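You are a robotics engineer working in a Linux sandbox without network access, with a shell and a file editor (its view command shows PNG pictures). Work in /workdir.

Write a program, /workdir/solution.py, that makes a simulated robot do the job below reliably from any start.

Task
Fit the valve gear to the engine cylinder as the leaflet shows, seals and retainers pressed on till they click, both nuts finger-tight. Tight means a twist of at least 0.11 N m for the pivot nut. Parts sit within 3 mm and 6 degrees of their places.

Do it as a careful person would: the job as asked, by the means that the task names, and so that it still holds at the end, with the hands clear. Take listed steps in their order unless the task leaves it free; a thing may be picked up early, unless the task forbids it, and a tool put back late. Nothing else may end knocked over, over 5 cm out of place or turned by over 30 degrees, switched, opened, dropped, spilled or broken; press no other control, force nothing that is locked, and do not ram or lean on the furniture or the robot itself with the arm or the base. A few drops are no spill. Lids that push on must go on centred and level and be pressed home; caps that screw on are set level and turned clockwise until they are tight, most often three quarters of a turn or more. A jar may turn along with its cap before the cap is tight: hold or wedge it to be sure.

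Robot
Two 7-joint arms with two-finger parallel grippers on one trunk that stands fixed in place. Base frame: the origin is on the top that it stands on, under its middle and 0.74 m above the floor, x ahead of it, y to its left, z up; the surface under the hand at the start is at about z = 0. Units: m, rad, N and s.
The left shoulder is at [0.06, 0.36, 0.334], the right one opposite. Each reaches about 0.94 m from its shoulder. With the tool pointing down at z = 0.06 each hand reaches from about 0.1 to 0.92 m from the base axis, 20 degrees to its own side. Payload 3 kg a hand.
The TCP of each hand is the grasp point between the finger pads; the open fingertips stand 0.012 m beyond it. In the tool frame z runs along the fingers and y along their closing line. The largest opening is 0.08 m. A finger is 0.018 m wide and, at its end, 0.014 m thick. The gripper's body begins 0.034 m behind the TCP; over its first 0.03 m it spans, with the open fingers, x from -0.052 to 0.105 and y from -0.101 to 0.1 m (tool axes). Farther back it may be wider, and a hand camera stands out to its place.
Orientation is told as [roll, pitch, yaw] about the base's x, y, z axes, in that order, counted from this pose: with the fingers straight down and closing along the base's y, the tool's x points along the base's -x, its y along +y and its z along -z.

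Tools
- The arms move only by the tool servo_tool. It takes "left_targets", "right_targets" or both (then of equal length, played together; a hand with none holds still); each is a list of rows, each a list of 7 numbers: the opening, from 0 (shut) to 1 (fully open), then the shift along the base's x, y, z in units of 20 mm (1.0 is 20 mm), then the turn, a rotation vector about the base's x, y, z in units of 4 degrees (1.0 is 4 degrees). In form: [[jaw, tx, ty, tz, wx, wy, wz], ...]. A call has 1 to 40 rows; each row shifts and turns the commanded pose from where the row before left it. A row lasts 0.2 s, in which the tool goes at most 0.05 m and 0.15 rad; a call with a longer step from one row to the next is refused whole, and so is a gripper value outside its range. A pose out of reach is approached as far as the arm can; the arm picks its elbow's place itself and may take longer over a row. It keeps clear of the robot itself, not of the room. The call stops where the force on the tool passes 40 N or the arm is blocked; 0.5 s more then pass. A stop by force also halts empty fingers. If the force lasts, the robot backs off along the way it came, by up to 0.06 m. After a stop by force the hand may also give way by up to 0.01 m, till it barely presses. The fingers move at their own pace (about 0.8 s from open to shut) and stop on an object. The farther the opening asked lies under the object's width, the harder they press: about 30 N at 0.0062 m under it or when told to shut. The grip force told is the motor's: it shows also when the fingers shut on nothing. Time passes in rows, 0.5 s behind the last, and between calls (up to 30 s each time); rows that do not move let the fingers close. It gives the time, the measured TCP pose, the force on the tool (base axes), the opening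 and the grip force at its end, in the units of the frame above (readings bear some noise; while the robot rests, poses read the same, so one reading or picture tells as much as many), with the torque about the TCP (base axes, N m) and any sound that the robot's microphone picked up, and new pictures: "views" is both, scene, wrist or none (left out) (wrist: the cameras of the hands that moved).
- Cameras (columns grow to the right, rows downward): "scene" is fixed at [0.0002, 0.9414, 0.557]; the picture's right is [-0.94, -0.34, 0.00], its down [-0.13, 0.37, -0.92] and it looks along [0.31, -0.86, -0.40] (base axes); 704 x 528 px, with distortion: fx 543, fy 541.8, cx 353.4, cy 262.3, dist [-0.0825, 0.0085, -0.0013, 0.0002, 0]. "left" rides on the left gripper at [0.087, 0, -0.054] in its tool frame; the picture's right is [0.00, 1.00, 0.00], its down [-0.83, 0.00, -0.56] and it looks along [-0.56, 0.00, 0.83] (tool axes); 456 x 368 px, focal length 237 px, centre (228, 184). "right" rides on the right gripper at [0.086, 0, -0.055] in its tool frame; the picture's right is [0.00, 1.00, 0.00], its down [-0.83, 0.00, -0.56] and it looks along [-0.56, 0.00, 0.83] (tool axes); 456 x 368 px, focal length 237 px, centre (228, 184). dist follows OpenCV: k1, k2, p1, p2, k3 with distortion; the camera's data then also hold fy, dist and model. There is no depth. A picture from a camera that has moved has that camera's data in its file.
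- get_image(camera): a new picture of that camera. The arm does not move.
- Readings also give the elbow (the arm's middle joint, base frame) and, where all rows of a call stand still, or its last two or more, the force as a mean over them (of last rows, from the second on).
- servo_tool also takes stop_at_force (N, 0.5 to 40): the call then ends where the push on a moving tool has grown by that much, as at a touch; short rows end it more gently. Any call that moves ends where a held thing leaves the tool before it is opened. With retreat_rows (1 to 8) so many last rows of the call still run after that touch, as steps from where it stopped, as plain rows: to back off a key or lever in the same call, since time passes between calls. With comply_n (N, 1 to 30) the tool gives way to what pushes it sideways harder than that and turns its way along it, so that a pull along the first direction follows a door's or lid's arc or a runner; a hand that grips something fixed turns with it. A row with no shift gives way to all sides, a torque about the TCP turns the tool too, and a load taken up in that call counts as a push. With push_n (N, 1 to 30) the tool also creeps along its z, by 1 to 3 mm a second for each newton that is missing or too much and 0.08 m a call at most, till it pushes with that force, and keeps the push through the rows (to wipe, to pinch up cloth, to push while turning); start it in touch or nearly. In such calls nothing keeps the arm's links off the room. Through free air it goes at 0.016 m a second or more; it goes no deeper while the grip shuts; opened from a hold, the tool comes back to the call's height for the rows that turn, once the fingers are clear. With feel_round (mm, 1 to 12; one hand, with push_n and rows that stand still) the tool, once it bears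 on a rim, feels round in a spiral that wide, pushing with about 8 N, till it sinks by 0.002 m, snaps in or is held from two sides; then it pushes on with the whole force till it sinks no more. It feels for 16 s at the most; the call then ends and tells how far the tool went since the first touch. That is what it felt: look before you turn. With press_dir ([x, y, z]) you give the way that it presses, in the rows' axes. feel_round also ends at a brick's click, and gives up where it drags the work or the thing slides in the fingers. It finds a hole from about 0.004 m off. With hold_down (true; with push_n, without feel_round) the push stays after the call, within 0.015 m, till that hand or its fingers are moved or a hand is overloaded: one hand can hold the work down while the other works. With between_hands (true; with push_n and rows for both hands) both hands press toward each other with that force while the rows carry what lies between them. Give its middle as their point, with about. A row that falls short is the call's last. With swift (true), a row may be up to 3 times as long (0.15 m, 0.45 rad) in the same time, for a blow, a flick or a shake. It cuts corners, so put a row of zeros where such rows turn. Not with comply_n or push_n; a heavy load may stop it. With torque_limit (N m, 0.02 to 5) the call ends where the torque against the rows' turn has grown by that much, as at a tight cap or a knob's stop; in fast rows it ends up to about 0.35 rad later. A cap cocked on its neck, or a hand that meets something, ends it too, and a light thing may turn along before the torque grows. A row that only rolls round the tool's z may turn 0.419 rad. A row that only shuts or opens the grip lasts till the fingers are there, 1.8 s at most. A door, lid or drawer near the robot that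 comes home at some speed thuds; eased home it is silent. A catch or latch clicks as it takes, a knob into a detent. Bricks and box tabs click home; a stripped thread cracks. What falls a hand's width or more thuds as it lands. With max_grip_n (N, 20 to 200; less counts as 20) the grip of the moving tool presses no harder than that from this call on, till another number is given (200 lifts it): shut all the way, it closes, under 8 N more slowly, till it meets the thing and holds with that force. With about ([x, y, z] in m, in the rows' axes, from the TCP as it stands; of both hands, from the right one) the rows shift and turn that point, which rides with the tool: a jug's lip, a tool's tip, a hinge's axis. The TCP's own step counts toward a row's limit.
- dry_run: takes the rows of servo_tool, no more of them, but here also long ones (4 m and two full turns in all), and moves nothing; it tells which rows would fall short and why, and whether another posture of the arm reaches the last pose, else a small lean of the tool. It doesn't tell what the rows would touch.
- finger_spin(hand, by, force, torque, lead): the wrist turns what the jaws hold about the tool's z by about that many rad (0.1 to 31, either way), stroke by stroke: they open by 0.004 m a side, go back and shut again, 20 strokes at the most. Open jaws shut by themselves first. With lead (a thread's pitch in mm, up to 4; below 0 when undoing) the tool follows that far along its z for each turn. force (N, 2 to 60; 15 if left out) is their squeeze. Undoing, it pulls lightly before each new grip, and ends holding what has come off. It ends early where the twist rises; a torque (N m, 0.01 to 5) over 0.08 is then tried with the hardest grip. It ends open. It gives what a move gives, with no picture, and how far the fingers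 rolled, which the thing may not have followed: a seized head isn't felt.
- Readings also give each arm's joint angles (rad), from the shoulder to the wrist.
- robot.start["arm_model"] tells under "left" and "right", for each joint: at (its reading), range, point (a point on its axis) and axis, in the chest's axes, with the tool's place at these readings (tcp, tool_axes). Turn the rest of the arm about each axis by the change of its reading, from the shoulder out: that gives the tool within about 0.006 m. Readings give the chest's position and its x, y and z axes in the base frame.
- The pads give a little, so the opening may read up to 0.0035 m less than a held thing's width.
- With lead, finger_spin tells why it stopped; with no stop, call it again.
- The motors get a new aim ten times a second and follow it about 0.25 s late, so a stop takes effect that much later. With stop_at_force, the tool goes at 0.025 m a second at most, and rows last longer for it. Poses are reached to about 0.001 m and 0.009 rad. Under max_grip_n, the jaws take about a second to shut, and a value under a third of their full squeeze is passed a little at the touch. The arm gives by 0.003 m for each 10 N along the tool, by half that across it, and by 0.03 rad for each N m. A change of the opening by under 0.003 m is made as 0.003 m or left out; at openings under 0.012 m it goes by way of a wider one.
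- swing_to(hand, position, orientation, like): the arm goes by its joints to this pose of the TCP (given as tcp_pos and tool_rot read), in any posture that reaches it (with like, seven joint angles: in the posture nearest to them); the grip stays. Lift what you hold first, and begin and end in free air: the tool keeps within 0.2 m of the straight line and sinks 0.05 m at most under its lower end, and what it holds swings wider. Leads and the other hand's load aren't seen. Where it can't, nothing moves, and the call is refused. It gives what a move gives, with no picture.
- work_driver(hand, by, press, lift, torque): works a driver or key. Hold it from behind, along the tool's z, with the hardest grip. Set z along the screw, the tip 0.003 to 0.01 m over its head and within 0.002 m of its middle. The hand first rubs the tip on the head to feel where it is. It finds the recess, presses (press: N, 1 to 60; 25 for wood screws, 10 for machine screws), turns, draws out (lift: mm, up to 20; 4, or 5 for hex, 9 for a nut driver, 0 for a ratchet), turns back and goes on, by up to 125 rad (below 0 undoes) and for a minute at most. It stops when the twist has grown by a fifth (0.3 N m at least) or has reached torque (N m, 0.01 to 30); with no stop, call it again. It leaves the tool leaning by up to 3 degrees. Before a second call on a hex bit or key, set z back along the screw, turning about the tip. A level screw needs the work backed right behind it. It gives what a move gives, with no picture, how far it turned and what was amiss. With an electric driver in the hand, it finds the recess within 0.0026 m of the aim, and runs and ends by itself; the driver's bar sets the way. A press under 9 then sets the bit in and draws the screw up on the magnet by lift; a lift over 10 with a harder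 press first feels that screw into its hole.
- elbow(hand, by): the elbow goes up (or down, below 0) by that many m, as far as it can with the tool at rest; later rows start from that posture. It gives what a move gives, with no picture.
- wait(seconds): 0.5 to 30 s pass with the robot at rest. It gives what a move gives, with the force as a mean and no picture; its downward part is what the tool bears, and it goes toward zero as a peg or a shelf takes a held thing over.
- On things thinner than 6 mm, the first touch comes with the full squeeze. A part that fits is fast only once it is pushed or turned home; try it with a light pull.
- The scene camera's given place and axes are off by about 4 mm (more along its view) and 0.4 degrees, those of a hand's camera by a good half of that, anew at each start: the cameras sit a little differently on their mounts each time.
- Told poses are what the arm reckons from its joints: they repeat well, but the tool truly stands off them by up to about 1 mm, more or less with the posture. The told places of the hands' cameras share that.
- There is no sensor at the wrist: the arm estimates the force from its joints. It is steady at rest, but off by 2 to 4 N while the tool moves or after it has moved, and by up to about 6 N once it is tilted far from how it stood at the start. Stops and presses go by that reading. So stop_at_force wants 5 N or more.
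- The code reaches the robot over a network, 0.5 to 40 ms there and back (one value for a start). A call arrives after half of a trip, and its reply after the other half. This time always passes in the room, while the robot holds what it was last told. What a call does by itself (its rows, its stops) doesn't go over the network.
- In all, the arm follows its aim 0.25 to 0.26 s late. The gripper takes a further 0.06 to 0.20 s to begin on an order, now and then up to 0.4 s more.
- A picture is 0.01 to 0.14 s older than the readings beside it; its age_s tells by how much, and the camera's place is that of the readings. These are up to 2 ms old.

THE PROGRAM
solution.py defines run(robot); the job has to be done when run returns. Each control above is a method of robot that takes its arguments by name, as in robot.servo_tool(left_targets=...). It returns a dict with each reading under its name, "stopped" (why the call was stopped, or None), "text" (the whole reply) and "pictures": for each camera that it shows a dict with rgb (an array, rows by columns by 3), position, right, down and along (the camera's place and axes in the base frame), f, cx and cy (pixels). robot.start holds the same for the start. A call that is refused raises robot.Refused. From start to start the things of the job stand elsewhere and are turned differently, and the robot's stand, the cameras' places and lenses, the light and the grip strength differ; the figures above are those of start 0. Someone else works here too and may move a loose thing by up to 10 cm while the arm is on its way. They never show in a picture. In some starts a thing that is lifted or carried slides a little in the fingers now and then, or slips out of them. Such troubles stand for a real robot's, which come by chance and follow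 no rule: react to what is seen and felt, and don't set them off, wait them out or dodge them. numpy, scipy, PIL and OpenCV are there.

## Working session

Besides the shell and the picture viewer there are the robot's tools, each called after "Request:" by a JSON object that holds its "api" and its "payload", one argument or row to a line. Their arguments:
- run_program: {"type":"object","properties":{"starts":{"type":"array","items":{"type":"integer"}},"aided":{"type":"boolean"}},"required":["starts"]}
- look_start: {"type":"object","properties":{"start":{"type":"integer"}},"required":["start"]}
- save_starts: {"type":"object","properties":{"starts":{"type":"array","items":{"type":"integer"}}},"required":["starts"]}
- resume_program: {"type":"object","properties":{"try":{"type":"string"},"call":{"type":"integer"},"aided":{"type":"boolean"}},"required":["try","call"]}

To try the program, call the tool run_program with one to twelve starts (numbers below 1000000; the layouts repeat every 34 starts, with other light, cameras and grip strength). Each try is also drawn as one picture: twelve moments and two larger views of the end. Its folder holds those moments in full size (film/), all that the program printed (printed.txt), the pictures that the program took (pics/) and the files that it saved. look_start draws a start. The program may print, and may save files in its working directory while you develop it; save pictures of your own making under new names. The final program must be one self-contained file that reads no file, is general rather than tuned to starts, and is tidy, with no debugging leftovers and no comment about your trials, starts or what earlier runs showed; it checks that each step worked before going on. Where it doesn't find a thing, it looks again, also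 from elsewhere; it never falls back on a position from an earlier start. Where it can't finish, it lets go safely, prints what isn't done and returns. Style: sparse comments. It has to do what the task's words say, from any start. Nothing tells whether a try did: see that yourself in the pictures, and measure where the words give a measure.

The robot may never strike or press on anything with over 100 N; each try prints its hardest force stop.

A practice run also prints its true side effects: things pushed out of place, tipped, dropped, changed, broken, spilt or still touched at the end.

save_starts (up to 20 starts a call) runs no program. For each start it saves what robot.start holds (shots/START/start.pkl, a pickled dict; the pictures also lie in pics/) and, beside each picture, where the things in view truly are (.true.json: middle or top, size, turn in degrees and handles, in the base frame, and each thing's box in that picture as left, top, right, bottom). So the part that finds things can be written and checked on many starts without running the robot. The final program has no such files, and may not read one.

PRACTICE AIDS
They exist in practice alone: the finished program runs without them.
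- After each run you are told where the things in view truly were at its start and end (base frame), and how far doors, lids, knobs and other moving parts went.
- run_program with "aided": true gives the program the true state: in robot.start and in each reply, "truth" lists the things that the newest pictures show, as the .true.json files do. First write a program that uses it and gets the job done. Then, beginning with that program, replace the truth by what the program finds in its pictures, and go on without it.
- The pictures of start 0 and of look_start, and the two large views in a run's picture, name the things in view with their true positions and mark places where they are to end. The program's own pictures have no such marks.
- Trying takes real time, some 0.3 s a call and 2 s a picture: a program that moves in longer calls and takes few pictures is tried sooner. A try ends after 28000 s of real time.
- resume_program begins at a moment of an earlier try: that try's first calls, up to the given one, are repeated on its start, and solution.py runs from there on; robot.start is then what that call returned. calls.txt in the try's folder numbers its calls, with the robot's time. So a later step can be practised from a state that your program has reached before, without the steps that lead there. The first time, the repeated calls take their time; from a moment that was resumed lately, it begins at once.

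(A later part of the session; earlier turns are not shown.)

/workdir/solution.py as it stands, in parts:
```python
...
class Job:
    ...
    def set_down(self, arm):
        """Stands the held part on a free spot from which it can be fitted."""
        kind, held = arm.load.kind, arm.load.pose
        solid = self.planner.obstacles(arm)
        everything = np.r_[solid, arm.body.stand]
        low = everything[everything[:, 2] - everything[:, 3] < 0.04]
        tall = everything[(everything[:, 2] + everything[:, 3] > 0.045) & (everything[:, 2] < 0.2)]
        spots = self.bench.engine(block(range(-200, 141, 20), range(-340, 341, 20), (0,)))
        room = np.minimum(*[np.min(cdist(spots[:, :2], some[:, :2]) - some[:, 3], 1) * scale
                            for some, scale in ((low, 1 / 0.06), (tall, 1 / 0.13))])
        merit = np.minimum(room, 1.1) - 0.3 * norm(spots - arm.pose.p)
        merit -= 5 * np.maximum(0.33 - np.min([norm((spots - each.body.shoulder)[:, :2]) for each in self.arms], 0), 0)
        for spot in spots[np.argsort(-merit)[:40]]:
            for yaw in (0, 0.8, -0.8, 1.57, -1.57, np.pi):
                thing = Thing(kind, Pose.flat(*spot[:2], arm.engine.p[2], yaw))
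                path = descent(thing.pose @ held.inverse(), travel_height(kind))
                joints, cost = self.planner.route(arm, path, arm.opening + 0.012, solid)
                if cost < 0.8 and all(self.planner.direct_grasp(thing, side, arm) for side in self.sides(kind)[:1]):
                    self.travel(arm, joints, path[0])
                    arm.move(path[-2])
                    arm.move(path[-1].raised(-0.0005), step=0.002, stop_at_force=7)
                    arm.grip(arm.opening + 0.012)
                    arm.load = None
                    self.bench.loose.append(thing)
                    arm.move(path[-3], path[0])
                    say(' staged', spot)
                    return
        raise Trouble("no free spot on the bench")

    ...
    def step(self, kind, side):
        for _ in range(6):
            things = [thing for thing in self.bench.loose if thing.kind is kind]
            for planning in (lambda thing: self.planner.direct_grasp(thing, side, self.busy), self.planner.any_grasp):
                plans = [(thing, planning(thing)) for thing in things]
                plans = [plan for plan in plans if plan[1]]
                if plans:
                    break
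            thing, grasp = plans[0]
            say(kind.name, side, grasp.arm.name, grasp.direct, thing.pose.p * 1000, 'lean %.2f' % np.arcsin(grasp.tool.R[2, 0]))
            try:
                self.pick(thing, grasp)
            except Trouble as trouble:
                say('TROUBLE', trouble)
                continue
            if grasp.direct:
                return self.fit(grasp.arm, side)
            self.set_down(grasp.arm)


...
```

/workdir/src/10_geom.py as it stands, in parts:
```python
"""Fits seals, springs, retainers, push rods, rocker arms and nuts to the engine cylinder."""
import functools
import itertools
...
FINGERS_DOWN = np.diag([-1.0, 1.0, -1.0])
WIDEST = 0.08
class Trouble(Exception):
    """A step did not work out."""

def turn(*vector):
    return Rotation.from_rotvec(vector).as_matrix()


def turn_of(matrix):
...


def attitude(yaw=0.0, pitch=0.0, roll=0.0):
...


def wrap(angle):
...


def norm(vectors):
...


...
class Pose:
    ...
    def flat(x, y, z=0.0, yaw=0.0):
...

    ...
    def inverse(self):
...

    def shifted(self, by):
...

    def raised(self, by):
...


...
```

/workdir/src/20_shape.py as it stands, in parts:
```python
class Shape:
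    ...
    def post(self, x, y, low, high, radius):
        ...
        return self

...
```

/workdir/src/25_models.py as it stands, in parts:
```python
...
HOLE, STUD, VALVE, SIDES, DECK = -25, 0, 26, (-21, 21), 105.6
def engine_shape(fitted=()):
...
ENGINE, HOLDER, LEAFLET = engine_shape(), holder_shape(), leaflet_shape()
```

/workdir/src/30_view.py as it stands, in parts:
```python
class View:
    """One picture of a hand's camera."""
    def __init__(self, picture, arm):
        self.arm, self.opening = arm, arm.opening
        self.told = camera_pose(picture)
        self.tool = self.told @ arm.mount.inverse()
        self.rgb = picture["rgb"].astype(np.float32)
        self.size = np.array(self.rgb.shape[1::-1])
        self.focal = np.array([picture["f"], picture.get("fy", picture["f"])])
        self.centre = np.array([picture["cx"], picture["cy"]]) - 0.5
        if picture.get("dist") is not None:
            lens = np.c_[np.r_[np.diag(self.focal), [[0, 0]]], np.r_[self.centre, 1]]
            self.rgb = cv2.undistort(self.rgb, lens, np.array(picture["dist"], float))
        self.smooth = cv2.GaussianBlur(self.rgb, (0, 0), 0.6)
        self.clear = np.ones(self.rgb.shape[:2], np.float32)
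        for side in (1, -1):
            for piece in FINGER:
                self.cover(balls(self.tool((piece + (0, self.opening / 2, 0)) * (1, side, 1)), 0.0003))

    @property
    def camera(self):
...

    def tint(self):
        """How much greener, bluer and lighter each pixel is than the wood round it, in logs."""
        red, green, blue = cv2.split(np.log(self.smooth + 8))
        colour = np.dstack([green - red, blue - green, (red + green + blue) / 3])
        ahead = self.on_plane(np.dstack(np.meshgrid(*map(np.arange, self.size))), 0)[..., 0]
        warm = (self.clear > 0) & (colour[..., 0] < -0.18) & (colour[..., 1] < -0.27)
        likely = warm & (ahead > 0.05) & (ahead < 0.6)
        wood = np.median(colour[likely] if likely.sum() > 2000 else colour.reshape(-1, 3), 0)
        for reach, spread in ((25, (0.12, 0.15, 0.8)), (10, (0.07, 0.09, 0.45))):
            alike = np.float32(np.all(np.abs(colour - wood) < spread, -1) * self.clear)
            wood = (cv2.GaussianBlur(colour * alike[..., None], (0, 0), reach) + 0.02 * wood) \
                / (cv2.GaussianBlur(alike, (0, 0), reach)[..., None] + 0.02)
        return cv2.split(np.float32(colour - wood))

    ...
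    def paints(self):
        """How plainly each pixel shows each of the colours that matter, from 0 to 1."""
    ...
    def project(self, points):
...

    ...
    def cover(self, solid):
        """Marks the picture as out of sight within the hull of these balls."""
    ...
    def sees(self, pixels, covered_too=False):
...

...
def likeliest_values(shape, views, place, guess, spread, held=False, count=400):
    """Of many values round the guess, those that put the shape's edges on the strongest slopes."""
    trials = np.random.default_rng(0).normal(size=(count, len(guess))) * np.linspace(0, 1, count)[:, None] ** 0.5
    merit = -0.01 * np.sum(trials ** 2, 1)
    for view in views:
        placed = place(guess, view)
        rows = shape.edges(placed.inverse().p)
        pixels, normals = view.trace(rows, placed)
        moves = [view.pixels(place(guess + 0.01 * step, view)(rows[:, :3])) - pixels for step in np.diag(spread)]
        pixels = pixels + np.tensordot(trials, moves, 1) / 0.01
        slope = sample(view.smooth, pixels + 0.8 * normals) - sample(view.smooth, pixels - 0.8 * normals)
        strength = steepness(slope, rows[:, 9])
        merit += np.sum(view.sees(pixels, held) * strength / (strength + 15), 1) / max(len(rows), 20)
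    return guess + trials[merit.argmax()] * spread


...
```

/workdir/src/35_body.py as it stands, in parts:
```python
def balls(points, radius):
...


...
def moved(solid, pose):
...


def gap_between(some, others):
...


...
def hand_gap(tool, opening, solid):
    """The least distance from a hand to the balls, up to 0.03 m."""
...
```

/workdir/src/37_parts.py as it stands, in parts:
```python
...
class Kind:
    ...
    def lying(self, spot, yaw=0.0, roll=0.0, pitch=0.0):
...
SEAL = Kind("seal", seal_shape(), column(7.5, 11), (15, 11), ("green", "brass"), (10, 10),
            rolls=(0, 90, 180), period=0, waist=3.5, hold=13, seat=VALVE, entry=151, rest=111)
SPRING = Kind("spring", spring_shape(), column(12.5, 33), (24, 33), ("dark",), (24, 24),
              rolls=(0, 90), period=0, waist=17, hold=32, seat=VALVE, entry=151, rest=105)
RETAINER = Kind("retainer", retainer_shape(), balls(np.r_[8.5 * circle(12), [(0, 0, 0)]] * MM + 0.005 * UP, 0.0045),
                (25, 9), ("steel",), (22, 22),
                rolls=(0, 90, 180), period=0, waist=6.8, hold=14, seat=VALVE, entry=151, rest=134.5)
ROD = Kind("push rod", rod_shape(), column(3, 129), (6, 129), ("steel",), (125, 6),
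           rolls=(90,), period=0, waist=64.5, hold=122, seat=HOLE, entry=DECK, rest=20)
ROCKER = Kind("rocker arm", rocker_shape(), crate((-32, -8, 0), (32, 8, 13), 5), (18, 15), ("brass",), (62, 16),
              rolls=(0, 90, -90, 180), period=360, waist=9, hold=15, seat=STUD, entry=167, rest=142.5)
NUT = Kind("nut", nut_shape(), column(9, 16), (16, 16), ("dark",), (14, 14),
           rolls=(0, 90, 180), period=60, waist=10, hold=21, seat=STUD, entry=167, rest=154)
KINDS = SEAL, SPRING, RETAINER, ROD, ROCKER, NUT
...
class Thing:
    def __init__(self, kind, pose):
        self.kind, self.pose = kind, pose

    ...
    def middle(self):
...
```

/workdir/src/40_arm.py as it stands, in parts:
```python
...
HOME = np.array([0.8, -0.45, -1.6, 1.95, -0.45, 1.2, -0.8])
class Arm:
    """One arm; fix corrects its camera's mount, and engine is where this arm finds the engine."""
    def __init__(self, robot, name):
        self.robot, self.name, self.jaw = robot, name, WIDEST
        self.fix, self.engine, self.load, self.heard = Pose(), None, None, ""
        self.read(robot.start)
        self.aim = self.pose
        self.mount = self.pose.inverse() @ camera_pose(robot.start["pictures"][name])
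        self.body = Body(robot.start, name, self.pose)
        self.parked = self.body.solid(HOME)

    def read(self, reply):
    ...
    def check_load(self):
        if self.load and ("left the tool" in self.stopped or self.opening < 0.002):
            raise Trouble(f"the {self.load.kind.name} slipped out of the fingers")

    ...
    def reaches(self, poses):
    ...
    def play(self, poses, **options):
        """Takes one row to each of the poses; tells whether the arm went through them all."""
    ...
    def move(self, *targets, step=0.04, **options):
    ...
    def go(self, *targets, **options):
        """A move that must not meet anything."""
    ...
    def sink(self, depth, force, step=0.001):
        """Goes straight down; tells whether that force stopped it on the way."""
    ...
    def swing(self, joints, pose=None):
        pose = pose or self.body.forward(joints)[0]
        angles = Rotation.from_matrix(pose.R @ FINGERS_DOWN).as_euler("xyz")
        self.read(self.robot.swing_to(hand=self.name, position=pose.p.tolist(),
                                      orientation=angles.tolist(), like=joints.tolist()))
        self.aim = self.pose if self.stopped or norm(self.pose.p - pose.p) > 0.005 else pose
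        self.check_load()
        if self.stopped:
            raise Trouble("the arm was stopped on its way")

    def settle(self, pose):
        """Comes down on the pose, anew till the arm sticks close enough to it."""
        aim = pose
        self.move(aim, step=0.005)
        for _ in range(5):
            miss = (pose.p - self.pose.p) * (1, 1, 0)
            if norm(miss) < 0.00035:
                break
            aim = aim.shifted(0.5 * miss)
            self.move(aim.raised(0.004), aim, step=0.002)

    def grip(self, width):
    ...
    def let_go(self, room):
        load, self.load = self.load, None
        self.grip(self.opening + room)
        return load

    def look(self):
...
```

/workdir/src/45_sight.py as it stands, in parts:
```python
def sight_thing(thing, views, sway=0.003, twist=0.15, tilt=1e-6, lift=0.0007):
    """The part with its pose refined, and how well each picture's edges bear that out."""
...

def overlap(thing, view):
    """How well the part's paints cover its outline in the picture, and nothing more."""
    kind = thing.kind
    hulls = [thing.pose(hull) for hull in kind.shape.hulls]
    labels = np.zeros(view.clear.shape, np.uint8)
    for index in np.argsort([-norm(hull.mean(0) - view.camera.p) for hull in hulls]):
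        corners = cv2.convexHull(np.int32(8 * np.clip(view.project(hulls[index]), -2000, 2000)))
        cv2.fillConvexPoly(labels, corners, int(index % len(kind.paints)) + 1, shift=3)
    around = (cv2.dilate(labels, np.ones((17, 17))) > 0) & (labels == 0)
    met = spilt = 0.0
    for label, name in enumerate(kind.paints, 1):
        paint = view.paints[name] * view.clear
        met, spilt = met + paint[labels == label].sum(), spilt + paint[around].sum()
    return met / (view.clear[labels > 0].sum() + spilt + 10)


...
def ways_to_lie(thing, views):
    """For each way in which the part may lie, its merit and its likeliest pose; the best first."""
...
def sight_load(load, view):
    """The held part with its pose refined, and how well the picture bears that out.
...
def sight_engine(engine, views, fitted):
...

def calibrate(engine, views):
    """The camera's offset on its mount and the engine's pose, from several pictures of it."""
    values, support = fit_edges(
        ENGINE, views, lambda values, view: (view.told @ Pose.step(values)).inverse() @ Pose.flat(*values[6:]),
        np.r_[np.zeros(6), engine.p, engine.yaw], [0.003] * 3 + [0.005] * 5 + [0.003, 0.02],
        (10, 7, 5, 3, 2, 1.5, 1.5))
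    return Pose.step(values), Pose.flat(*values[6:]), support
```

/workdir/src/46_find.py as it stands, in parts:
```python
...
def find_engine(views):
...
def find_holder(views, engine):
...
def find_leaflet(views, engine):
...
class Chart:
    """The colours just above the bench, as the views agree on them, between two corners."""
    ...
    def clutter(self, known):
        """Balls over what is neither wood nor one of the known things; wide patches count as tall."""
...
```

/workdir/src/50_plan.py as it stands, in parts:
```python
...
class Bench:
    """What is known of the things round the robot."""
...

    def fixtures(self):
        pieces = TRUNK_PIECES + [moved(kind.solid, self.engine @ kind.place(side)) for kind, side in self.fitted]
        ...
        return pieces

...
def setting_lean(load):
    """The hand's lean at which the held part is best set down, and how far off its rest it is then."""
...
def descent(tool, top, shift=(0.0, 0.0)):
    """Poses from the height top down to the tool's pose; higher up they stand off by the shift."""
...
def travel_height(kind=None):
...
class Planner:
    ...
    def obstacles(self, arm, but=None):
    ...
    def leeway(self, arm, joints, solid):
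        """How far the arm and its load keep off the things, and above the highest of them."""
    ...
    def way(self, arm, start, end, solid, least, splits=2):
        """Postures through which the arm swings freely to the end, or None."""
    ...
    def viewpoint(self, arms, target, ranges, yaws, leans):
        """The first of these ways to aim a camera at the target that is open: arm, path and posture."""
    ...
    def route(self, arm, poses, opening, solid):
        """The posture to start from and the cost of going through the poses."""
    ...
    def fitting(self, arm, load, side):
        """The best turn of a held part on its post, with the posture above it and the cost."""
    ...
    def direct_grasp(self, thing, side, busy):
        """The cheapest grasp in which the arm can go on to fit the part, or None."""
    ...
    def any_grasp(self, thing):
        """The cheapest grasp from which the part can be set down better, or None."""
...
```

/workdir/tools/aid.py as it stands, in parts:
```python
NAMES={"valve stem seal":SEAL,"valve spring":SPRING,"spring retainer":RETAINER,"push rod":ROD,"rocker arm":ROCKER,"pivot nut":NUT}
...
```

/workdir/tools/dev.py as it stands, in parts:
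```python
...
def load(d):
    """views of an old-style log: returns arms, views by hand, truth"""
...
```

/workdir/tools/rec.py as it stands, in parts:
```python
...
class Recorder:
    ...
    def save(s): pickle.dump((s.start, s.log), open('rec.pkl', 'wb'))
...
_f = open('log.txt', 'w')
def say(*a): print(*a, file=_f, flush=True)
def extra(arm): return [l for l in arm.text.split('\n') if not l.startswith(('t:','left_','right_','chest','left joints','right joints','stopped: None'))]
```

```bash
cd /workdir && python3 - <<'E'
p='src/10_geom.py'; s=open(p).read()
s=s.replace('''def turn(*vector):''','''class Lost(Trouble):
    """A part is not where it was thought to be."""


def turn(*vector):''',1)
open(p,'w').write(s)
p='src/40_arm.py'; s=open(p).read()
s=s.replace('''self.fix, self.engine, self.load, self.heard = Pose(), None, None, ""''','''self.fix, self.engine, self.load, self.heard, self.shaft = Pose(), None, None, "", []''')
s=s.replace('''            raise Trouble(f"the {self.load.kind.name} slipped out of the fingers")''','''            self.load = None
            raise Lost("a part slipped out of the fingers")''')
s=s.replace('''    def settle(self''','''    def withdraw(self):
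        """Goes back up the way by which the hand came down."""
        places = np.array([pose.p for pose in self.shaft[::-1]]).reshape(-1, 3)
        above = places[places[:, 2] > self.aim.p[2] + 0.005]
        if len(above):
            here = [np.interp(self.aim.p[2], places[:, 2], column) for column in places.T]
            offset = (self.aim.p - here) * (1, 1, 0)
            self.move(self.aim.raised(0.005), *[Pose(place + offset, self.aim.R) for place in above], step=0.025)

    def spin(self, **options):
        reply = self.read(self.robot.finger_spin(hand=self.name, **options))
        self.aim, self.jaw = self.pose, self.opening
        return abs(reply["fingers rolled"])

    def settle(self''')
s=s.replace('''        self.read(self.robot.swing_to(''','''        self.shaft = []
        self.read(self.robot.swing_to(''')
s=s.replace('''        load, self.load = self.load, None
        self.grip(self.opening + room)
        return load
''','''        self.load = None
        self.grip(self.opening + room)
''')
open(p,'w').write(s)
E
cat > src/55_scout.py <<'E'


ALL_ROUND = np.array([0, 0.6, -0.6, 1.3, -1.3, 2.2, -2.2, 3.1])
SURVEY = [(-0.13, 0.25), (0.13, 0.25), (0.13, 0), (-0.13, 0), (-0.13, -0.25), (0.13, -0.25)]
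OUTSKIRTS = [(0.3, -0.3), (0.05, -0.5), (-0.22, -0.4), (-0.24, -0.05), (0, -0.12), (0, 0.13), (-0.2, 0.3), (0.15, 0.36)]


class Scout:
    """Moves the arms through free air and keeps the knowledge of the bench up to date."""

    def __init__(self, robot):
        self.arms = [Arm(robot, "left"), Arm(robot, "right")]
        self.bench = Bench()
        self.planner = Planner(self.bench, self.arms)
        self.busy = self.arms[1]
        self.views = [View(robot.start["pictures"][arm.name], arm) for arm in self.arms]
        self.doubted = []

    def travel(self, arm, joints, path=()):
        """Swings the arm to the head of the path, once the other one is out of the way."""
        if arm is not self.busy:
            self.travel(self.busy, HOME)
            self.busy = arm
        other = self.planner.other(arm)
        solid = np.r_[self.bench.solid(), other.body.solid(other.joints)]
        least = min(0.01, *[self.planner.leeway(arm, end, solid) - 0.003 for end in (arm.joints, joints)])
        stops = self.planner.way(arm, arm.joints, joints, solid, least)
        try:
            if not stops:
                raise Trouble("no free way for the arm")
            for via in stops[:-1]:
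                arm.swing(via)
            arm.swing(joints, *path[:1])
            if path[1:] and not arm.reaches(path[1:]):
                raise Trouble("the arm can't get down there")
        except (Trouble, arm.robot.Refused) as trouble:
            if path and not isinstance(trouble, Lost):
                self.planner.barred.append((arm, path[-1]))
            raise
        arm.shaft = path

    def visit(self, target, ranges, yaws, leans, arms=None):
        """A list with a picture of the target from the first open viewpoint, if there is one."""
        for _ in range(3):
            found = self.planner.viewpoint(arms or sorted(self.arms, key=lambda arm: arm is not self.busy),
                                           target, ranges, yaws, leans)
            if not found:
                break
            arm, path, joints = found
            self.calibrate(arm)
            try:
                self.travel(arm, joints, path)
            except (Trouble, arm.robot.Refused) as trouble:
                say('  visit', trouble)
                continue
            if arm.jaw < WIDEST:
                arm.grip(WIDEST)
            if path[1:]:
                arm.go(path[-1])
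            view = arm.look()
            arm.withdraw()
            return [view]
        return []

    def masked(self, views):
        pieces = self.bench.fixtures() + [arm.body.stand for arm in self.arms]
        for view, piece in itertools.product(views, pieces):
            view.cover(piece)
        return views

    def find_work(self):
        bench, first, views = self.bench, self.views, []
        self.travel(self.arms[0], self.arms[0].joints) if 0 else None
        for count, (x, y) in enumerate([(0.33, 0.35), (0.33, -0.05), (0.4, 0.15), (0.3, 0.5), (0.3, -0.25)]):
            views += self.visit(np.array([x, y, 0]), (0.5, 0.45), (0, 0.4, -0.4), (0.6, 0.4), self.arms[:1])
            if count and views:
                bench.engine = bench.engine or find_engine(views)
            if bench.engine:
                bench.leaflet = find_leaflet(views + first, bench.engine)
                bench.holder = find_holder(views, bench.engine)
            if bench.leaflet:
                break
        if not bench.engine:
            raise Trouble("the engine is not to be seen")
        self.calibrate(self.arms[0])
        bench.engine = self.arms[0].engine
        self.survey(views)

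    def calibrate(self, arm):
        """Learns, once, how the arm's camera sits, from close pictures of the engine."""
        engine, views = self.bench.engine, []
        if arm.engine or not engine:
            return
        solid = self.planner.obstacles(arm)
        for yaw, lean, roll in ((0, 0.5, 0), (-1, 0.1, 0), (0, 0.1, 0.3), (1, 0.1, 0), (0, 0, 0), (2, 0.1, 0),
                                (-2, 0.1, 0), (0.5, 0.4, -0.2)):
            for extra, back in itertools.product((0, 0.25, -0.25), (0, 0.03)):
                pose = engine @ Pose((0, 0, 0.225), attitude(yaw, lean + extra, roll))
                pose = pose.shifted(turn(0, 0, engine.yaw + yaw) @ (0.035 - back, 0, 0))
                joints, cost = self.planner.route(arm, [pose], WIDEST, solid)
                if cost < 1.0:
                    with contextlib.suppress(Trouble, arm.robot.Refused):
                        self.travel(arm, joints, [pose])
                        if arm.jaw < WIDEST:
                            arm.grip(WIDEST)
                        views.append(arm.look())
                    break
            if len(views) >= 5:
                fix, found, support = calibrate(engine, views, self.bench.fitted)
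                say('calib', arm.name, fix.p * 1000, turn_of(fix.R) * 1000, (found.p - engine.p) * 1000, found.yaw * 1000, support)
                if support.mean() > 0.35:
                    arm.fix, arm.engine = fix, found
                    return
        arm.fix, arm.engine = calibrate(engine, views, self.bench.fitted)[:2] if len(views) > 2 else (Pose(), engine)
        say('calib poor', arm.name, len(views))

    def survey(self, views=(), turned=0.0):
        """Finds the loose parts anew; looks farther afield where some don't show plainly."""
        bench, views = self.bench, list(views)
        for targets in (SURVEY, OUTSKIRTS):
            for x, y in targets:
                views += self.visit(bench.engine((x, y, 0)), (0.33, 0.4), ALL_ROUND + turned, (0.6, 0.35, 0.1, 0.8))
            bench.holder = find_holder([view for view in views if not view.covered], bench.engine) or bench.holder
            self.views = self.masked(views)
            chart = Chart(views, (0, bench.engine.p[1] - 0.65), bench.engine.p[:2] + (0.4, 0.42))
            bench.loose, merits = [], []
            for kind in SEAL, ROCKER, SPRING, NUT, RETAINER, ROD:
                wanted = len(bench.free(kind))
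                found = self.candidates(kind, chart, views)[:wanted]
                bench.loose += [thing for _, thing in found]
                merits += [merit for merit, _ in found] + [0] * (wanted - len(found))
            bench.clutter = chart.clutter(bench.loose)
            say('survey', len(views), [(t.kind.name[:3], round(float(m), 2), self.off(t)) for t, m in zip(bench.loose, [m for m in merits if m])], len(bench.clutter))
            if min(merits, default=1) > 0.4:
                break

    def candidates(self, kind, chart, views):
        """What may be parts of this kind, with merits; the likeliest first."""
        bench = self.bench
        found = [(merit, Thing(kind, kind.lying(place, yaw + np.pi / 2 * (kind is ROD), kind.rolls[0])))
                 for merit, place, yaw in chart.spots(kind.paints[0], *kind.patch)]
        for y in (-0.024, 0.024) if kind is ROD and bench.holder else ():
            rod, support = sight_thing(Thing(ROD, bench.holder @ Pose((0, y, 0.006))), views, 0.002, 1e-6)
            found.append((2 * np.sort(support)[-3:].mean(), rod))
            say('  rod', np.sort(support)[-4:])
        ranking = []
        for merit, thing in found:
            merit -= 0.35 * (bench.engine.inverse()(thing.middle)[1] < -0.4)
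            merit -= 0.2 * sum(other is kind and norm(place - thing.middle) < 0.015 for other, place in self.doubted)
            if not any(gap_between(balls(thing.middle, 0), other.solid) < 0.003 for other in bench.loose):
                ranking.append((merit, thing))
        return sorted(ranking, key=operator.itemgetter(0), reverse=True)

    def identify(self, thing):
        """Finds out just where and how the part lies, from closer by till that is plain."""
        kind, close, ranking = thing.kind, [], []
        if kind is ROD and thing.upright:
            return
        views = [view for view in self.views if view.sees(view.project(thing.solid[:, :3])).all()]
        views = sorted(views, key=lambda view: norm(view.camera.p - thing.middle))[:3]
        for turned in (0, 1.7, -1.7, None):
            if len(views) > 1:
                if close:
                    chart = Chart(close, thing.middle[:2] - 0.1, thing.middle[:2] + 0.1)
                    others = [other for other in self.bench.loose if other is not thing]
                    spots = [spot for spot in chart.spots(kind.paints[0], *kind.patch)
                             if all(norm((other.middle - spot[1])[:2]) > 0.012 for other in others)]
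                    if spots:
                        _, place, yaw = max(spots, key=lambda spot: spot[0] - 2 * norm(spot[1] - thing.middle))
                        thing.pose = kind.lying(place, yaw + np.pi / 2 * (kind is ROD), kind.rolls[0])
                ranking = ways_to_lie(thing, views)
                say('  lies', len(close), [(rollof(t), round(float(m), 2)) for m, t in ranking], self.off(ranking[0][1]))
                if ranking[0][0] > max(1.1, *[merit + 0.17 for merit, _ in ranking[1:]], 0) and (close or not thing.moved):
                    break
            if turned is not None:
                first = close[0].tool.yaw - np.pi if close else 0
                close += self.masked(self.visit(thing.middle, (0.16, 0.2, 0.25, 0.3), first + turned + ALL_ROUND, (0.3, 0.6, 0)))
                views = close if len(close) > 1 else []
        if not ranking or ranking[0][0] < 0.7:
            self.doubted.append((kind, thing.middle))
            raise Lost(f"no {kind.name} lies where one seemed to")
        thing.pose, thing.moved = ranking[0][1].pose, False
        if thing.upright:
            thing.pose = Pose.flat(*thing.pose.p, thing.pose.yaw)

    def on_post(self, kind, side, views):
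        """The part as the views show it on its post, or None."""
        fits, engine = [], views[0].arm.engine
        for height in np.arange(kind.rest, min(kind.entry, kind.rest + 0.04), 0.005):
            for yaw in (0, 0.35, -0.35) if kind is NUT else (0,):
                guess = Thing(kind, engine @ kind.place(side, height) @ Pose.flat(0, 0, 0, yaw))
                thing, support = sight_thing(guess, views, 0.0007, 0.1, 0.01, 0.002)
                fits.append((support.mean() + np.mean([overlap(thing, view, 0) for view in views]), thing))
        merit, thing = max(fits, key=operator.itemgetter(0))
        say('  on post', kind.name, side, round(merit, 2), (engine @ kind.place(side)).inverse()(thing.pose.p) * 1000, round(np.degrees(wrap(thing.pose.yaw - engine.yaw)), 1), self.off(thing))
        return thing if merit > 0.9 else None
E
cat > src/60_job.py <<'E'


class Job(Scout):
    def pick(self, thing, grasp):
        arm, kind, planned, views = grasp.arm, thing.kind, thing.pose, []
        self.travel(arm, grasp.joints, grasp.path)
        arm.grip(grasp.opening)

        def sight():
            views.extend([arm.look()] if kind is ROD else self.masked([arm.look()]))
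            found, support = sight_thing(thing, views, twist=0.1 if kind.period or not thing.upright else 1e-6)
            say('  see', (found.middle - thing.middle) * 1000, support, round(overlap(found, views[-1]), 2), self.off(found))
            thing.pose = found.pose
            return support[-1] + overlap(found, views[-1]) * (kind is not ROD)

        for pose in grasp.path[1:-2]:
            arm.go(thing.pose @ planned.inverse() @ pose)
            if pose.p[2] - grasp.tool.p[2] < 0.1 and abs(pose.p[2] - grasp.tool.p[2] - 0.06) > 0.01:
                merit = sight()
        if merit < (0.15 if kind is ROD else 0.6):
            raise Lost(f"the {kind.name} is no longer there")
        tool = thing.pose @ planned.inverse() @ grasp.tool
        if hand_gap(tool, grasp.opening, self.bench.solid(thing)) < 0.0005:
            thing.moved = True
            raise Trouble("no room for the fingers")
        if not (arm.move(tool.raised(0.008), step=0.005, stop_at_force=10) and arm.move(tool, step=0.002, stop_at_force=10)):
            self.planner.barred.append((arm, grasp.tool))
            raise Lost("the fingers met something")
        sight()
        offset = arm.pose.inverse()(thing.middle) - grasp.load.middle
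        arm.grip(0)
        say('  grip', arm.opening, round(grasp.width, 4), offset * 1000)
        thing.moved = True
        if not -0.0045 < arm.opening - grasp.width < 0.002:
            arm.grip(grasp.opening)
            raise Lost(f"the fingers did not close on the {kind.name}")
        self.bench.loose.remove(thing)
        arm.load = Thing(kind, grasp.load.pose.shifted(offset * (1, 0, 1)))
        self.check_grip(arm, arm.look())
        arm.withdraw()

    def check_grip(self, arm, view):
        before = arm.load
        arm.load, support = sight_load(before, view)
        say('  load', [((t.middle - before.middle) * 1000, round(np.degrees(setting_lean(t)[0]), 1), round(s, 2)) for t, s in sight_load.last], self.off(Thing(before.kind, arm.pose @ arm.load.pose)))
        return support

    def set_down(self, arm):
        """Puts the held part on a free spot, as nearly upright as the hand allows."""
        staging = self.planner.staging(arm, self.bench.free(arm.load.kind)[0])
        if not staging:
            raise Trouble("no free spot on the bench")
        path, joints, thing = staging
        self.travel(arm, joints, path)
        arm.go(path[-2])
        arm.move(path[-1], step=0.002, stop_at_force=7)
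        arm.let_go(0.012)
        thing.moved = True
        self.bench.loose.append(thing)
        arm.withdraw()
        say('  staged', thing.middle * 1000, rollof(thing), self.off(thing))

    def come_above(self, arm, load, side):
        """Brings the hand over the post. Gives the post's foot, turned as the part is to sit on it."""
        kind, views = load.kind, []
        yaw, joints, _ = self.planner.fitting(arm, load, side)
        if joints is None:
            raise Trouble("the post is out of reach")
        seat = kind.place(side, 0) @ Pose.flat(0, 0, 0, yaw)
        tool = arm.engine @ seat @ load.pose.inverse()
        self.travel(arm, joints, descent(tool.raised(kind.entry), travel_height(kind)))
        for lift in (0.045, 0.012):
            arm.go(tool.raised(kind.entry + lift))
            views.append(arm.look())
            if arm.load:
                views[-1].cover(moved(load.solid + (0, 0, 0, 0.001), views[-1].tool @ load.pose))
        engine, support = sight_engine(arm.engine, views, self.bench.fitted)
        say('  engine', (engine.p - arm.engine.p) * 1000, support)
        if arm.load:
            self.check_grip(arm, views[-1])
        return engine @ seat

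    def put_on(self, arm, side):
        """Slides the held part down its post, presses it home and lets go of it."""
        kind = arm.load.kind
        seat = self.come_above(arm, arm.load, side)
        held = arm.load.pose
        if kind is not ROD and abs(setting_lean(arm.load)[0]) > 0.13:
            raise Trouble(f"the {kind.name} sits askew in the fingers")

        def height():
            return seat.inverse()(arm.pose(held.p))[2]

        for miss in (0, 0), (0.001, 0), (-0.001, 0):
            arm.settle(seat.shifted((*miss, kind.entry + 0.003)) @ held.inverse())
            if kind is NUT:
                arm.sink(0.011, 6)
            elif arm.sink(0.01, 7):
                arm.play([arm.aim] * 2, push_n=10, feel_round=3)
            say('  in', round(height() * 1000 - kind.entry * 1000, 1), arm.stopped[:30], arm.heard)
            if height() < kind.entry - 0.002:
                break
            arm.go(arm.aim.raised(0.006), step=0.003)
        else:
            raise Trouble(f"the {kind.name} does not go on")
        if kind is not NUT:
            if height() > kind.rest + 0.007:
                arm.sink(height() - kind.rest - 0.006, 12, step=0.004)
            say('  down', round(height() * 1000 - kind.rest * 1000, 1), arm.stopped[:30])
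            snaps = kind in (SEAL, RETAINER)
            arm.sink(height() - kind.rest + (0.015 if snaps else 0.008), 30 if snaps else 7)
            say('  home', round(height() * 1000 - kind.rest * 1000, 1), arm.stopped[:30], arm.heard)
            arm.let_go(0.006)
        arm.load = None
        return seat

    def press(self, arm, kind, seat):
        """Presses a seal or retainer down with the fingertips, astride the valve's stem, till it clicks."""
        touch = seat @ Pose((0, 0, kind.rest + kind.height + 0.012), FINGERS_DOWN)
        for _ in range(3):
            if "snap" in arm.heard:
                break
            arm.go(touch.raised(0.007), step=0.005)
            arm.grip(0.009)
            arm.sink(0.023, 38)
            say('  pressed', (arm.pose.p - touch.p) * 1000, arm.heard)
        if arm.jaw < 0.012:
            arm.go(touch.raised(0.007), step=0.005)
            arm.grip(0.02)
        return "snap" in arm.heard

    def tighten(self, arm):
        turned = 0.0
        for _ in range(6):
            turned += arm.spin(by=31, force=15, torque=0.2, lead=1.25)
            say('  spun', round(turned, 1), arm.pose.p[2], arm.stopped[:40])
            if "twist" in arm.stopped:
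                return True
        return False

    def finish(self, arm, kind, side, seat):
        """Makes fast the part that the hand has put on, then looks whether it sits."""
        fast = self.tighten(arm) if kind is NUT else kind not in (SEAL, RETAINER) or self.press(arm, kind, seat)
        arm.go(arm.aim.raised(max(0.03, 0.19 - arm.aim.p[2])), step=0.01)
        arm.grip(0.05)
        views = [arm.look()]
        arm.go(arm.aim.raised(0.05))
        views.append(arm.look())
        arm.withdraw()
        thing = self.on_post(kind, side, views)
        say('  other', self.on_post(kind, -side, views) and 1, fast)
        self.bench.fitted.append((kind, side))

    def fit_one(self, kind, side):
        """Takes a part of the kind and fits it, or else sets it down where it is easier to take."""
        things = sorted((thing for thing in self.bench.loose if thing.kind is kind), key=lambda thing: thing.moved, reverse=True)
        for thing in things:
            self.identify(thing)
            grasp = self.planner.direct_grasp(thing, side, self.busy) or self.planner.any_grasp(thing)
            if grasp:
                break
        else:
            raise Lost(f"no {kind.name} can be taken")
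        say(kind.name, side, grasp.arm.name, grasp.direct, (thing.middle - self.bench.engine.p) * 1000, rollof(thing), 'lean %.2f' % np.arcsin(grasp.tool.R[2, 0]))
        arm = grasp.arm
        self.calibrate(arm)
        self.pick(thing, grasp)
        if grasp.direct:
            arm.heard = ""
            self.finish(arm, kind, side, self.put_on(arm, side))
        else:
            self.set_down(arm)

    def take_stock(self, kind, turned):
        self.survey(turned=turned)

    def fit_pair(self, kind):
        lost = 0
        for _ in range(20):
            if not self.bench.free(kind):
                return
            try:
                self.busy.withdraw()
                if self.busy.load:
                    self.set_down(self.busy)
                elif lost % 2:
                    self.take_stock(kind, 0.9 * (lost // 2))
                    lost += 1
                else:
                    self.fit_one(kind, self.bench.free(kind)[0])
            except (Trouble, self.busy.robot.Refused) as trouble:
                say('TROUBLE', trouble, self.busy.pose.p, self.busy.stopped[:60])
                lost |= isinstance(trouble, Lost)
        raise Trouble(f"the {kind.name} would not go on")

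    def clear_off(self):
        """Puts down what the hand still holds and parks the arm."""
        arm = self.busy
        with contextlib.suppress(Trouble, arm.robot.Refused):
            arm.withdraw()
            if arm.load:
                self.set_down(arm)
            self.travel(arm, HOME)


def run(robot):
    job = Job(robot)
    try:
        job.find_work()
        for kind in KINDS:
            job.fit_pair(kind)
    except (Trouble, robot.Refused) as trouble:
        print("Stopped:", trouble)
    job.clear_off()
    for kind in KINDS:
        if job.bench.free(kind):
            print(f"Not done: {len(job.bench.free(kind))} x {kind.name}")
E
python3 - <<'E'
import re
def sub(p,a,b):
    s=open(p).read(); assert a in s,(p,a); open(p,'w').write(s.replace(a,b))
sub('/workdir/src/10_geom.py',"import functools","import contextlib\nimport functools")
sub('/workdir/src/55_scout.py',"        self.travel(self.arms[0], self.arms[0].joints) if 0 else None\n","")
sub('/workdir/src/37_parts.py',"self.kind, self.pose = kind, pose","self.kind, self.pose, self.moved = kind, pose, False")
sub('/workdir/src/45_sight.py',"def overlap(thing, view):","def overlap(thing, view, spill=1.0):")
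sub('/workdir/src/45_sight.py',".sum() + spilt + 10)",".sum() + spill * spilt + 10)")
sub('/workdir/src/45_sight.py',"def calibrate(engine, views):","def calibrate(engine, views, fitted=()):")
sub('/workdir/src/45_sight.py',"        ENGINE, views, lambda","        engine_shape(fitted), views, lambda")
sub('/workdir/src/50_plan.py',"    def fixtures(self):","    def free(self, kind):\n        return [side for side in SIDES if (kind, side) not in self.fitted]\n\n    def fixtures(self):")
# paints come from the picture with only the fingers masked; the holder is looked for in spite of masks
sub('/workdir/src/30_view.py',"""(1, side, 1)), 0.0003))
""","""(1, side, 1)), 0.0003))
        self.beside_fingers = self.clear.copy()
""")
sub('/workdir/src/30_view.py',"warm = (self.clear > 0)","warm = (self.beside_fingers > 0)")
sub('/workdir/src/30_view.py',"-1) * self.clear)","-1) * self.beside_fingers)")
sub('/workdir/src/55_scout.py',"""            bench.holder = find_holder([view for view in views if not view.covered], bench.engine) or bench.holder
""","""            for view in views:
                view.clear = view.beside_fingers.copy()
            bench.holder = find_holder(views, bench.engine) or bench.holder
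""")
E
cat > /tmp/body.py <<'E'


def rollof(t): return int(round(np.degrees(np.arctan2(t.pose.R[2,1],t.pose.R[2,2]))))
def _off(job,th):
    T=[t for t in (job.arms[0].robot.truth or []) if NAMES.get(t['name']) is th.kind]
    if not T: return ''
    t=min(T,key=lambda t:norm(t['centre']-th.middle)); return 'T%s/%d'%(np.round((th.middle-t['centre'])*1000).astype(int).tolist(),t['tilt'])
Scout.off=_off
_run=run
def run(robot):
    robot=Recorder(robot)
    try: _run(robot)
    except Exception:
        import traceback; say(traceback.format_exc()); print('CRASH')
    finally: robot.save()
E
python3 - <<'E'
s=open('/workdir/tools/rec.py').read()
s=s.replace("def say(*a): print(*a, file=_f, flush=True)","def say(*a): print(' '.join(str(x) for x in a).replace('np.float64','').replace('np.float32','').replace('array',''), file=_f, flush=True)")
open('/workdir/tools/rec.py','w').write(s[:s.index('def extra')])
E
cp /tmp/body.py tools/body.py; sh tools/mk.sh
```

```text
(no output)
```

Request:
{"api": "run_program", "payload": {
  "starts": [35,41],
  "aided": true
}}

```text
start 35: the program ran to its end; ended at 906 s after 503 calls; force stops 1, the hardest at 42 N; side effects: none; picture: runs/024_start35/film.png
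truly, at the start (base frame, m): valve spring middle [0.425, 0.217, 0.017], turned 41.0 degrees; push rod middle [0.42, -0.096, 0.071], turned -90.0 degrees; rocker arm middle [0.483, -0.049, 0.007], turned 169.0 degrees; valve spring middle [0.13, 0.231, 0.017], turned -54.0 degrees; push rod middle [0.42, -0.144, 0.071], turned -90.0 degrees; rocker arm middle [0.167, 0.056, 0.007], turned 130.0 degrees; valve stem seal middle [0.258, 0.273, 0.006], turned 25.0 degrees; spring retainer middle [0.237, 0.328, 0.005], turned -42.0 degrees; valve stem seal middle [0.264, 0.18, 0.006], turned 167.0 degrees; pivot nut middle [0.324, -0.135, 0.008], turned 161.0 degrees; leaflet middle [0.596, 0.239, 0.133], turned -97.0 degrees
truly, at the end (base frame, m): valve spring middle [0.366, 0.059, 0.122], turned 25.0 degrees; push rod middle [0.315, 0.059, 0.085], turned -90.0 degrees; rocker arm middle [0.339, 0.059, 0.15], turned -87.0 degrees; valve spring middle [0.366, 0.101, 0.122], turned -63.0 degrees; push rod middle [0.316, 0.101, 0.085], turned -90.0 degrees; rocker arm middle [0.339, 0.101, 0.15], turned -90.0 degrees; valve stem seal middle [0.366, 0.059, 0.117], turned 23.0 degrees; spring retainer middle [0.366, 0.059, 0.139], turned -178.0 degrees; pivot nut middle [0.34, 0.059, 0.162], turned 68.0 degrees; valve stem seal middle [0.366, 0.101, 0.117], turned -165.0 degrees; spring retainer middle [0.366, 0.101, 0.139], turned -122.0 degrees; pivot nut middle [0.34, 0.101, 0.162], turned 115.0 degrees; gear cover middle [0.395, -0.85, 0.023], turned -90.0 degrees; cluster gear middle [0.265, -0.81, 0.016], turned -90.0 degrees; leaflet middle [0.624, -0.65, 0.133], turned -90.0 degrees; gear case middle [0.295, -0.65, 0.036], turned -90.0 degrees

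start 41: the program ran to its end; ended at 1385 s after 853 calls; force stops 0; side effects: none; picture: runs/024_start41/film.png
truly, at the start (base frame, m): valve spring middle [0.312, 0.037, 0.017], turned 178.0 degrees; push rod middle [0.42, -0.046, 0.071], turned -90.0 degrees; rocker arm middle [0.26, -0.107, 0.007], turned 56.0 degrees; valve spring middle [0.188, 0.132, 0.017], turned -78.0 degrees; push rod middle [0.42, -0.094, 0.071], turned -90.0 degrees; rocker arm middle [0.461, 0.015, 0.007], turned 118.0 degrees; valve stem seal middle [0.448, 0.387, 0.006], turned 144.0 degrees; spring retainer middle [0.423, 0.336, 0.005], turned -152.0 degrees; pivot nut middle [0.314, -0.199, 0.008], turned 35.0 degrees; valve stem seal middle [0.21, 0.187, 0.006], turned 110.0 degrees; spring retainer middle [0.44, 0.237, 0.005], turned 33.0 degrees; pivot nut middle [0.453, 0.15, 0.008], turned -77.0 degrees; leaflet middle [0.621, 0.256, 0.133], turned -87.0 degrees
truly, at the end (base frame, m): valve spring middle [0.366, 0.15, 0.122], turned 30.0 degrees; push rod middle [0.314, 0.109, 0.085], turned -97.0 degrees; rocker arm middle [0.339, 0.151, 0.15], turned -90.0 degrees; valve spring middle [0.366, 0.108, 0.122], turned -78.0 degrees; push rod middle [0.315, 0.151, 0.085], turned -91.0 degrees; rocker arm middle [0.339, 0.108, 0.15], turned -90.0 degrees; spring retainer middle [0.366, 0.151, 0.139], turned -152.0 degrees; pivot nut middle [0.34, 0.151, 0.162], turned -46.0 degrees; valve stem seal middle [0.366, 0.151, 0.117], turned 97.0 degrees; spring retainer middle [0.366, 0.109, 0.139], turned 33.0 degrees; pivot nut middle [0.34, 0.109, 0.162], turned -47.0 degrees; gear cover middle [0.395, -0.8, 0.023], turned -90.0 degrees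; cluster gear middle [0.265, -0.76, 0.016], turned -90.0 degrees; leaflet middle [0.624, -0.6, 0.133], turned -90.0 degrees; gear case middle [0.295, -0.6, 0.036], turned -90.0 degrees
```

```bash
cd /workdir && cut -c1-230 runs/024_start35/log.txt | head -64; grep -n -B3 -A3 'TROUBLE\|!!' runs/024_start35/log.txt | cut -c1-200 | head -30
```

```text
calib left [ 1.56 -2.75 -2.33] [-2.25  0.04 -0.82] [-1.52  1.55  2.18] 1.7217011370744384 [0.79 0.82 0.83 0.85 0.86]
  rod [0.   0.   0.   0.49]
  rod [0.   0.   0.78 0.87]
survey 8 [('sea', 0.96, 'T[-6, 93, -1]/0'), ('sea', 0.9, 'T[0, 0, -1]/0'), ('roc', 0.88, 'T[0, 1, 0]/0'), ('roc', 0.85, 'T[1, 1, 0]/0'), ('spr', 0.68, 'T[-1, -1, -1]/0'), ('spr', 0.67, 'T[-1, -3, -1]/0'), ('nut', 0.77, 'T[1, -2, -
calib right [ 1.11 -0.4   0.52] [-4.69  1.22 -2.09] [-1.34  0.75 -1.  ] -1.4677495381136703 [0.5  0.62 0.61 0.61 0.59]
  rod [0.   0.   0.   0.49]
  rod [0.   0.71 0.74 0.82]
survey 16 [('sea', 0.96, 'T[0, 0, -1]/0'), ('sea', 0.91, 'T[0, 0, -1]/0'), ('roc', 0.87, 'T[0, 1, 0]/0'), ('roc', 0.86, 'T[1, 1, 0]/0'), ('spr', 0.67, 'T[1, 1, -1]/0'), ('spr', 0.65, 'T[-1, -1, -1]/0'), ('nut', 0.69, 'T[1, 0, -1]/
  lies 0 [(0, 1.29), (90, 0.95), (180, 0.74)] T[0, 1, 0]/0
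seal -21 right True [-82.54 193.28   5.69] 0 lean 0.00
  see [-1.75  0.06 -0.13] [0.79] 0.72 T[-2, 1, 0]/0
  see [ 0.12  0.07 -0.21] [0.8  0.68] 0.78 T[-1, 1, 0]/0
  see [ 0.31 -0.1  -0.54] [0.78 0.66 0.53] 0.8 T[-1, 1, -1]/0
  grip 0.0139 0.0146 [-0.3   0.08  0.39]
  load [(([-0.2 ,  0.42, -0.02]), (-0.0), (0.21)), (([-1.1 ,  0.34, -1.7 ]), (-1.2), (0.33))] T[0, 0, 0]/9
  engine [ 0.11 -0.19  0.36] [0.59 0.6 ]
  load [(([ 0.22, -0.02,  0.03]), (-1.2), (0.44)), (([ 0.03, -0.03,  0.2 ]), (-0.8), (0.43))] T[0, 0, -1]/9
  in -6.6  
  down 30.8 stopped in row 3 (right hand):
   !! 94 servo_tool ['stops so far: 1, the hardest at 42 N', 'stopped in row 6 (right hand): the force on the tool passed its limit at 42 N (the readings are from after the stop); the commande']
  home 1.8 stopped in row 6 (right hand): 
   !! 95 servo_tool ['stops so far: 1, the hardest at 42 N']
   !! 96 servo_tool ['stops so far: 1, the hardest at 42 N']
   !! 97 servo_tool ['stops so far: 1, the hardest at 42 N']
   !! 98 servo_tool ['stops so far: 1, the hardest at 42 N']
  pressed [0.27 0.63 0.94] snap
   !! 99 servo_tool ['stops so far: 1, the hardest at 42 N']
   !! 100 servo_tool ['stops so far: 1, the hardest at 42 N']
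   !! 101 servo_tool ['stops so far: 1, the hardest at 42 N']
   !! 102 servo_tool ['stops so far: 1, the hardest at 42 N']
   !! 104 servo_tool ['stops so far: 1, the hardest at 42 N']
  on post seal -21 0.49 [-0.21 -0.28 -0.81] -0.0 T[-1, 1, -2]/0
  on post seal 21 0.46 [-0.13 -0.13 -1.22] 0.0 T[-1, 43, -3]/0
  other None True
  lies 0 [(0, 1.34), (90, 0.86), (-180, 0.69)] T[0, 1, -1]/0
seal 21 right True [-76.8  100.63   5.27] 0 lean 0.00
   !! 106 swing_to ['stops so far: 1, the hardest at 42 N']
   !! 108 servo_tool ['stops so far: 1, the hardest at 42 N']
   !! 109 servo_tool ['stops so far: 1, the hardest at 42 N']
   !! 110 servo_tool ['stops so far: 1, the hardest at 42 N']
  see [-1.02 -0.18 -0.06] [0.51] 0.66 T[-1, 1, -1]/0
   !! 112 servo_tool ['stops so far: 1, the hardest at 42 N']
   !! 113 servo_tool ['stops so far: 1, the hardest at 42 N']
  see [ 0.12  0.07 -0.16] [0.55 0.6 ] 0.76 T[-1, 1, -1]/0
   !! 115 servo_tool ['stops so far: 1, the hardest at 42 N']
   !! 116 servo_tool ['stops so far: 1, the hardest at 42 N']
  see [ 0.19  0.04 -0.27] [0.51 0.61 0.54] 0.84 T[-1, 1, -1]/0
   !! 118 servo_tool ['stops so far: 1, the hardest at 42 N']
  grip 0.0137 0.0145 [-0.39  0.45  0.82]
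  load [(([0.06, 0.02, 0.  ]), (0.0), (0.14)), (([-1.5 , -0.07, -2.46]), (0.2), (0.49))] T[0, 0, -1]/6
   !! 120 servo_tool ['stops so far: 1, the hardest at 42 N']
   !! 121 swing_to ['stops so far: 1, the hardest at 42 N']
   !! 123 servo_tool ['stops so far: 1, the hardest at 42 N']
   !! 125 servo_tool ['stops so far: 1, the hardest at 42 N']
  engine [ 0.01 -0.19  0.36] [0.68 0.65]
  load [(([-0.22, -0.06, -0.02]), (0.2), (0.39)), (([-0.55, -0.01,  0.16]), (-0.4), (0.44))] T[1, 0, -1]/5
   !! 127 servo_tool ['stops so far: 1, the hardest at 42 N']
   !! 128 servo_tool ['stops so far: 1, the hardest at 42 N']
   !! 129 servo_tool ['stops so far: 1, the hardest at 42 N']
   !! 130 servo_tool ['stops so far: 1, the hardest at 42 N']
   !! 131 servo_tool ['stops so far: 1, the hardest at 42 N']
  in -38.7 stopped in row 2 (right hand): 
  down 1.3 stopped in row 2 (right hand):
   !! 132 servo_tool ['stops so far: 1, the hardest at 42 N']
17-  load [(([ 0.22, -0.02,  0.03]), (-1.2), (0.44)), (([ 0.03, -0.03,  0.2 ]), (-0.8), (0.43))] T[0, 0, -1]/9
18-  in -6.6  
19-  down 30.8 stopped in row 3 (right hand):
20:   !! 94 servo_tool ['stops so far: 1, the hardest at 42 N', 'stopped in row 6 (right hand): the force on the tool passed its limit at 42 N (the readings are from after the stop); the commande']
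21-  home 1.8 stopped in row 6 (right hand): 
22:   !! 95 servo_tool ['stops so far: 1, the hardest at 42 N']
23:   !! 96 servo_tool ['stops so far: 1, the hardest at 42 N']
24:   !! 97 servo_tool ['stops so far: 1, the hardest at 42 N']
25:   !! 98 servo_tool ['stops so far: 1, the hardest at 42 N']
26-  pressed [0.27 0.63 0.94] snap
27:   !! 99 servo_tool ['stops so far: 1, the hardest at 42 N']
28:   !! 100 servo_tool ['stops so far: 1, the hardest at 42 N']
29:   !! 101 servo_tool ['stops so far: 1, the hardest at 42 N']
30:   !! 102 servo_tool ['stops so far: 1, the hardest at 42 N']
31:   !! 104 servo_tool ['stops so far: 1, the hardest at 42 N']
32-  on post seal -21 0.49 [-0.21 -0.28 -0.81] -0.0 T[-1, 1, -2]/0
33-  on post seal 21 0.46 [-0.13 -0.13 -1.22] 0.0 T[-1, 43, -3]/0
34-  other None True
35-  lies 0 [(0, 1.34), (90, 0.86), (-180, 0.69)] T[0, 1, -1]/0
36-seal 21 right True [-76.8  100.63   5.27] 0 lean 0.00
37:   !! 106 swing_to ['stops so far: 1, the hardest at 42 N']
38:   !! 108 servo_tool ['stops so far: 1, the hardest at 42 N']
39:   !! 109 servo_tool ['stops so far: 1, the hardest at 42 N']
40:   !! 110 servo_tool ['stops so far: 1, the hardest at 42 N']
41-  see [-1.02 -0.18 -0.06] [0.51] 0.66 T[-1, 1, -1]/0
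42:   !! 112 servo_tool ['stops so far: 1, the hardest at 42 N']
43:   !! 113 servo_tool ['stops so far: 1, the hardest at 42 N']
44-  see [ 0.12  0.07 -0.16] [0.55 0.6 ] 0.76 T[-1, 1, -1]/0
45:   !! 115 servo_tool ['stops so far: 1, the hardest at 42 N']
46:   !! 116 servo_tool ['stops so far: 1, the hardest at 42 N']
```

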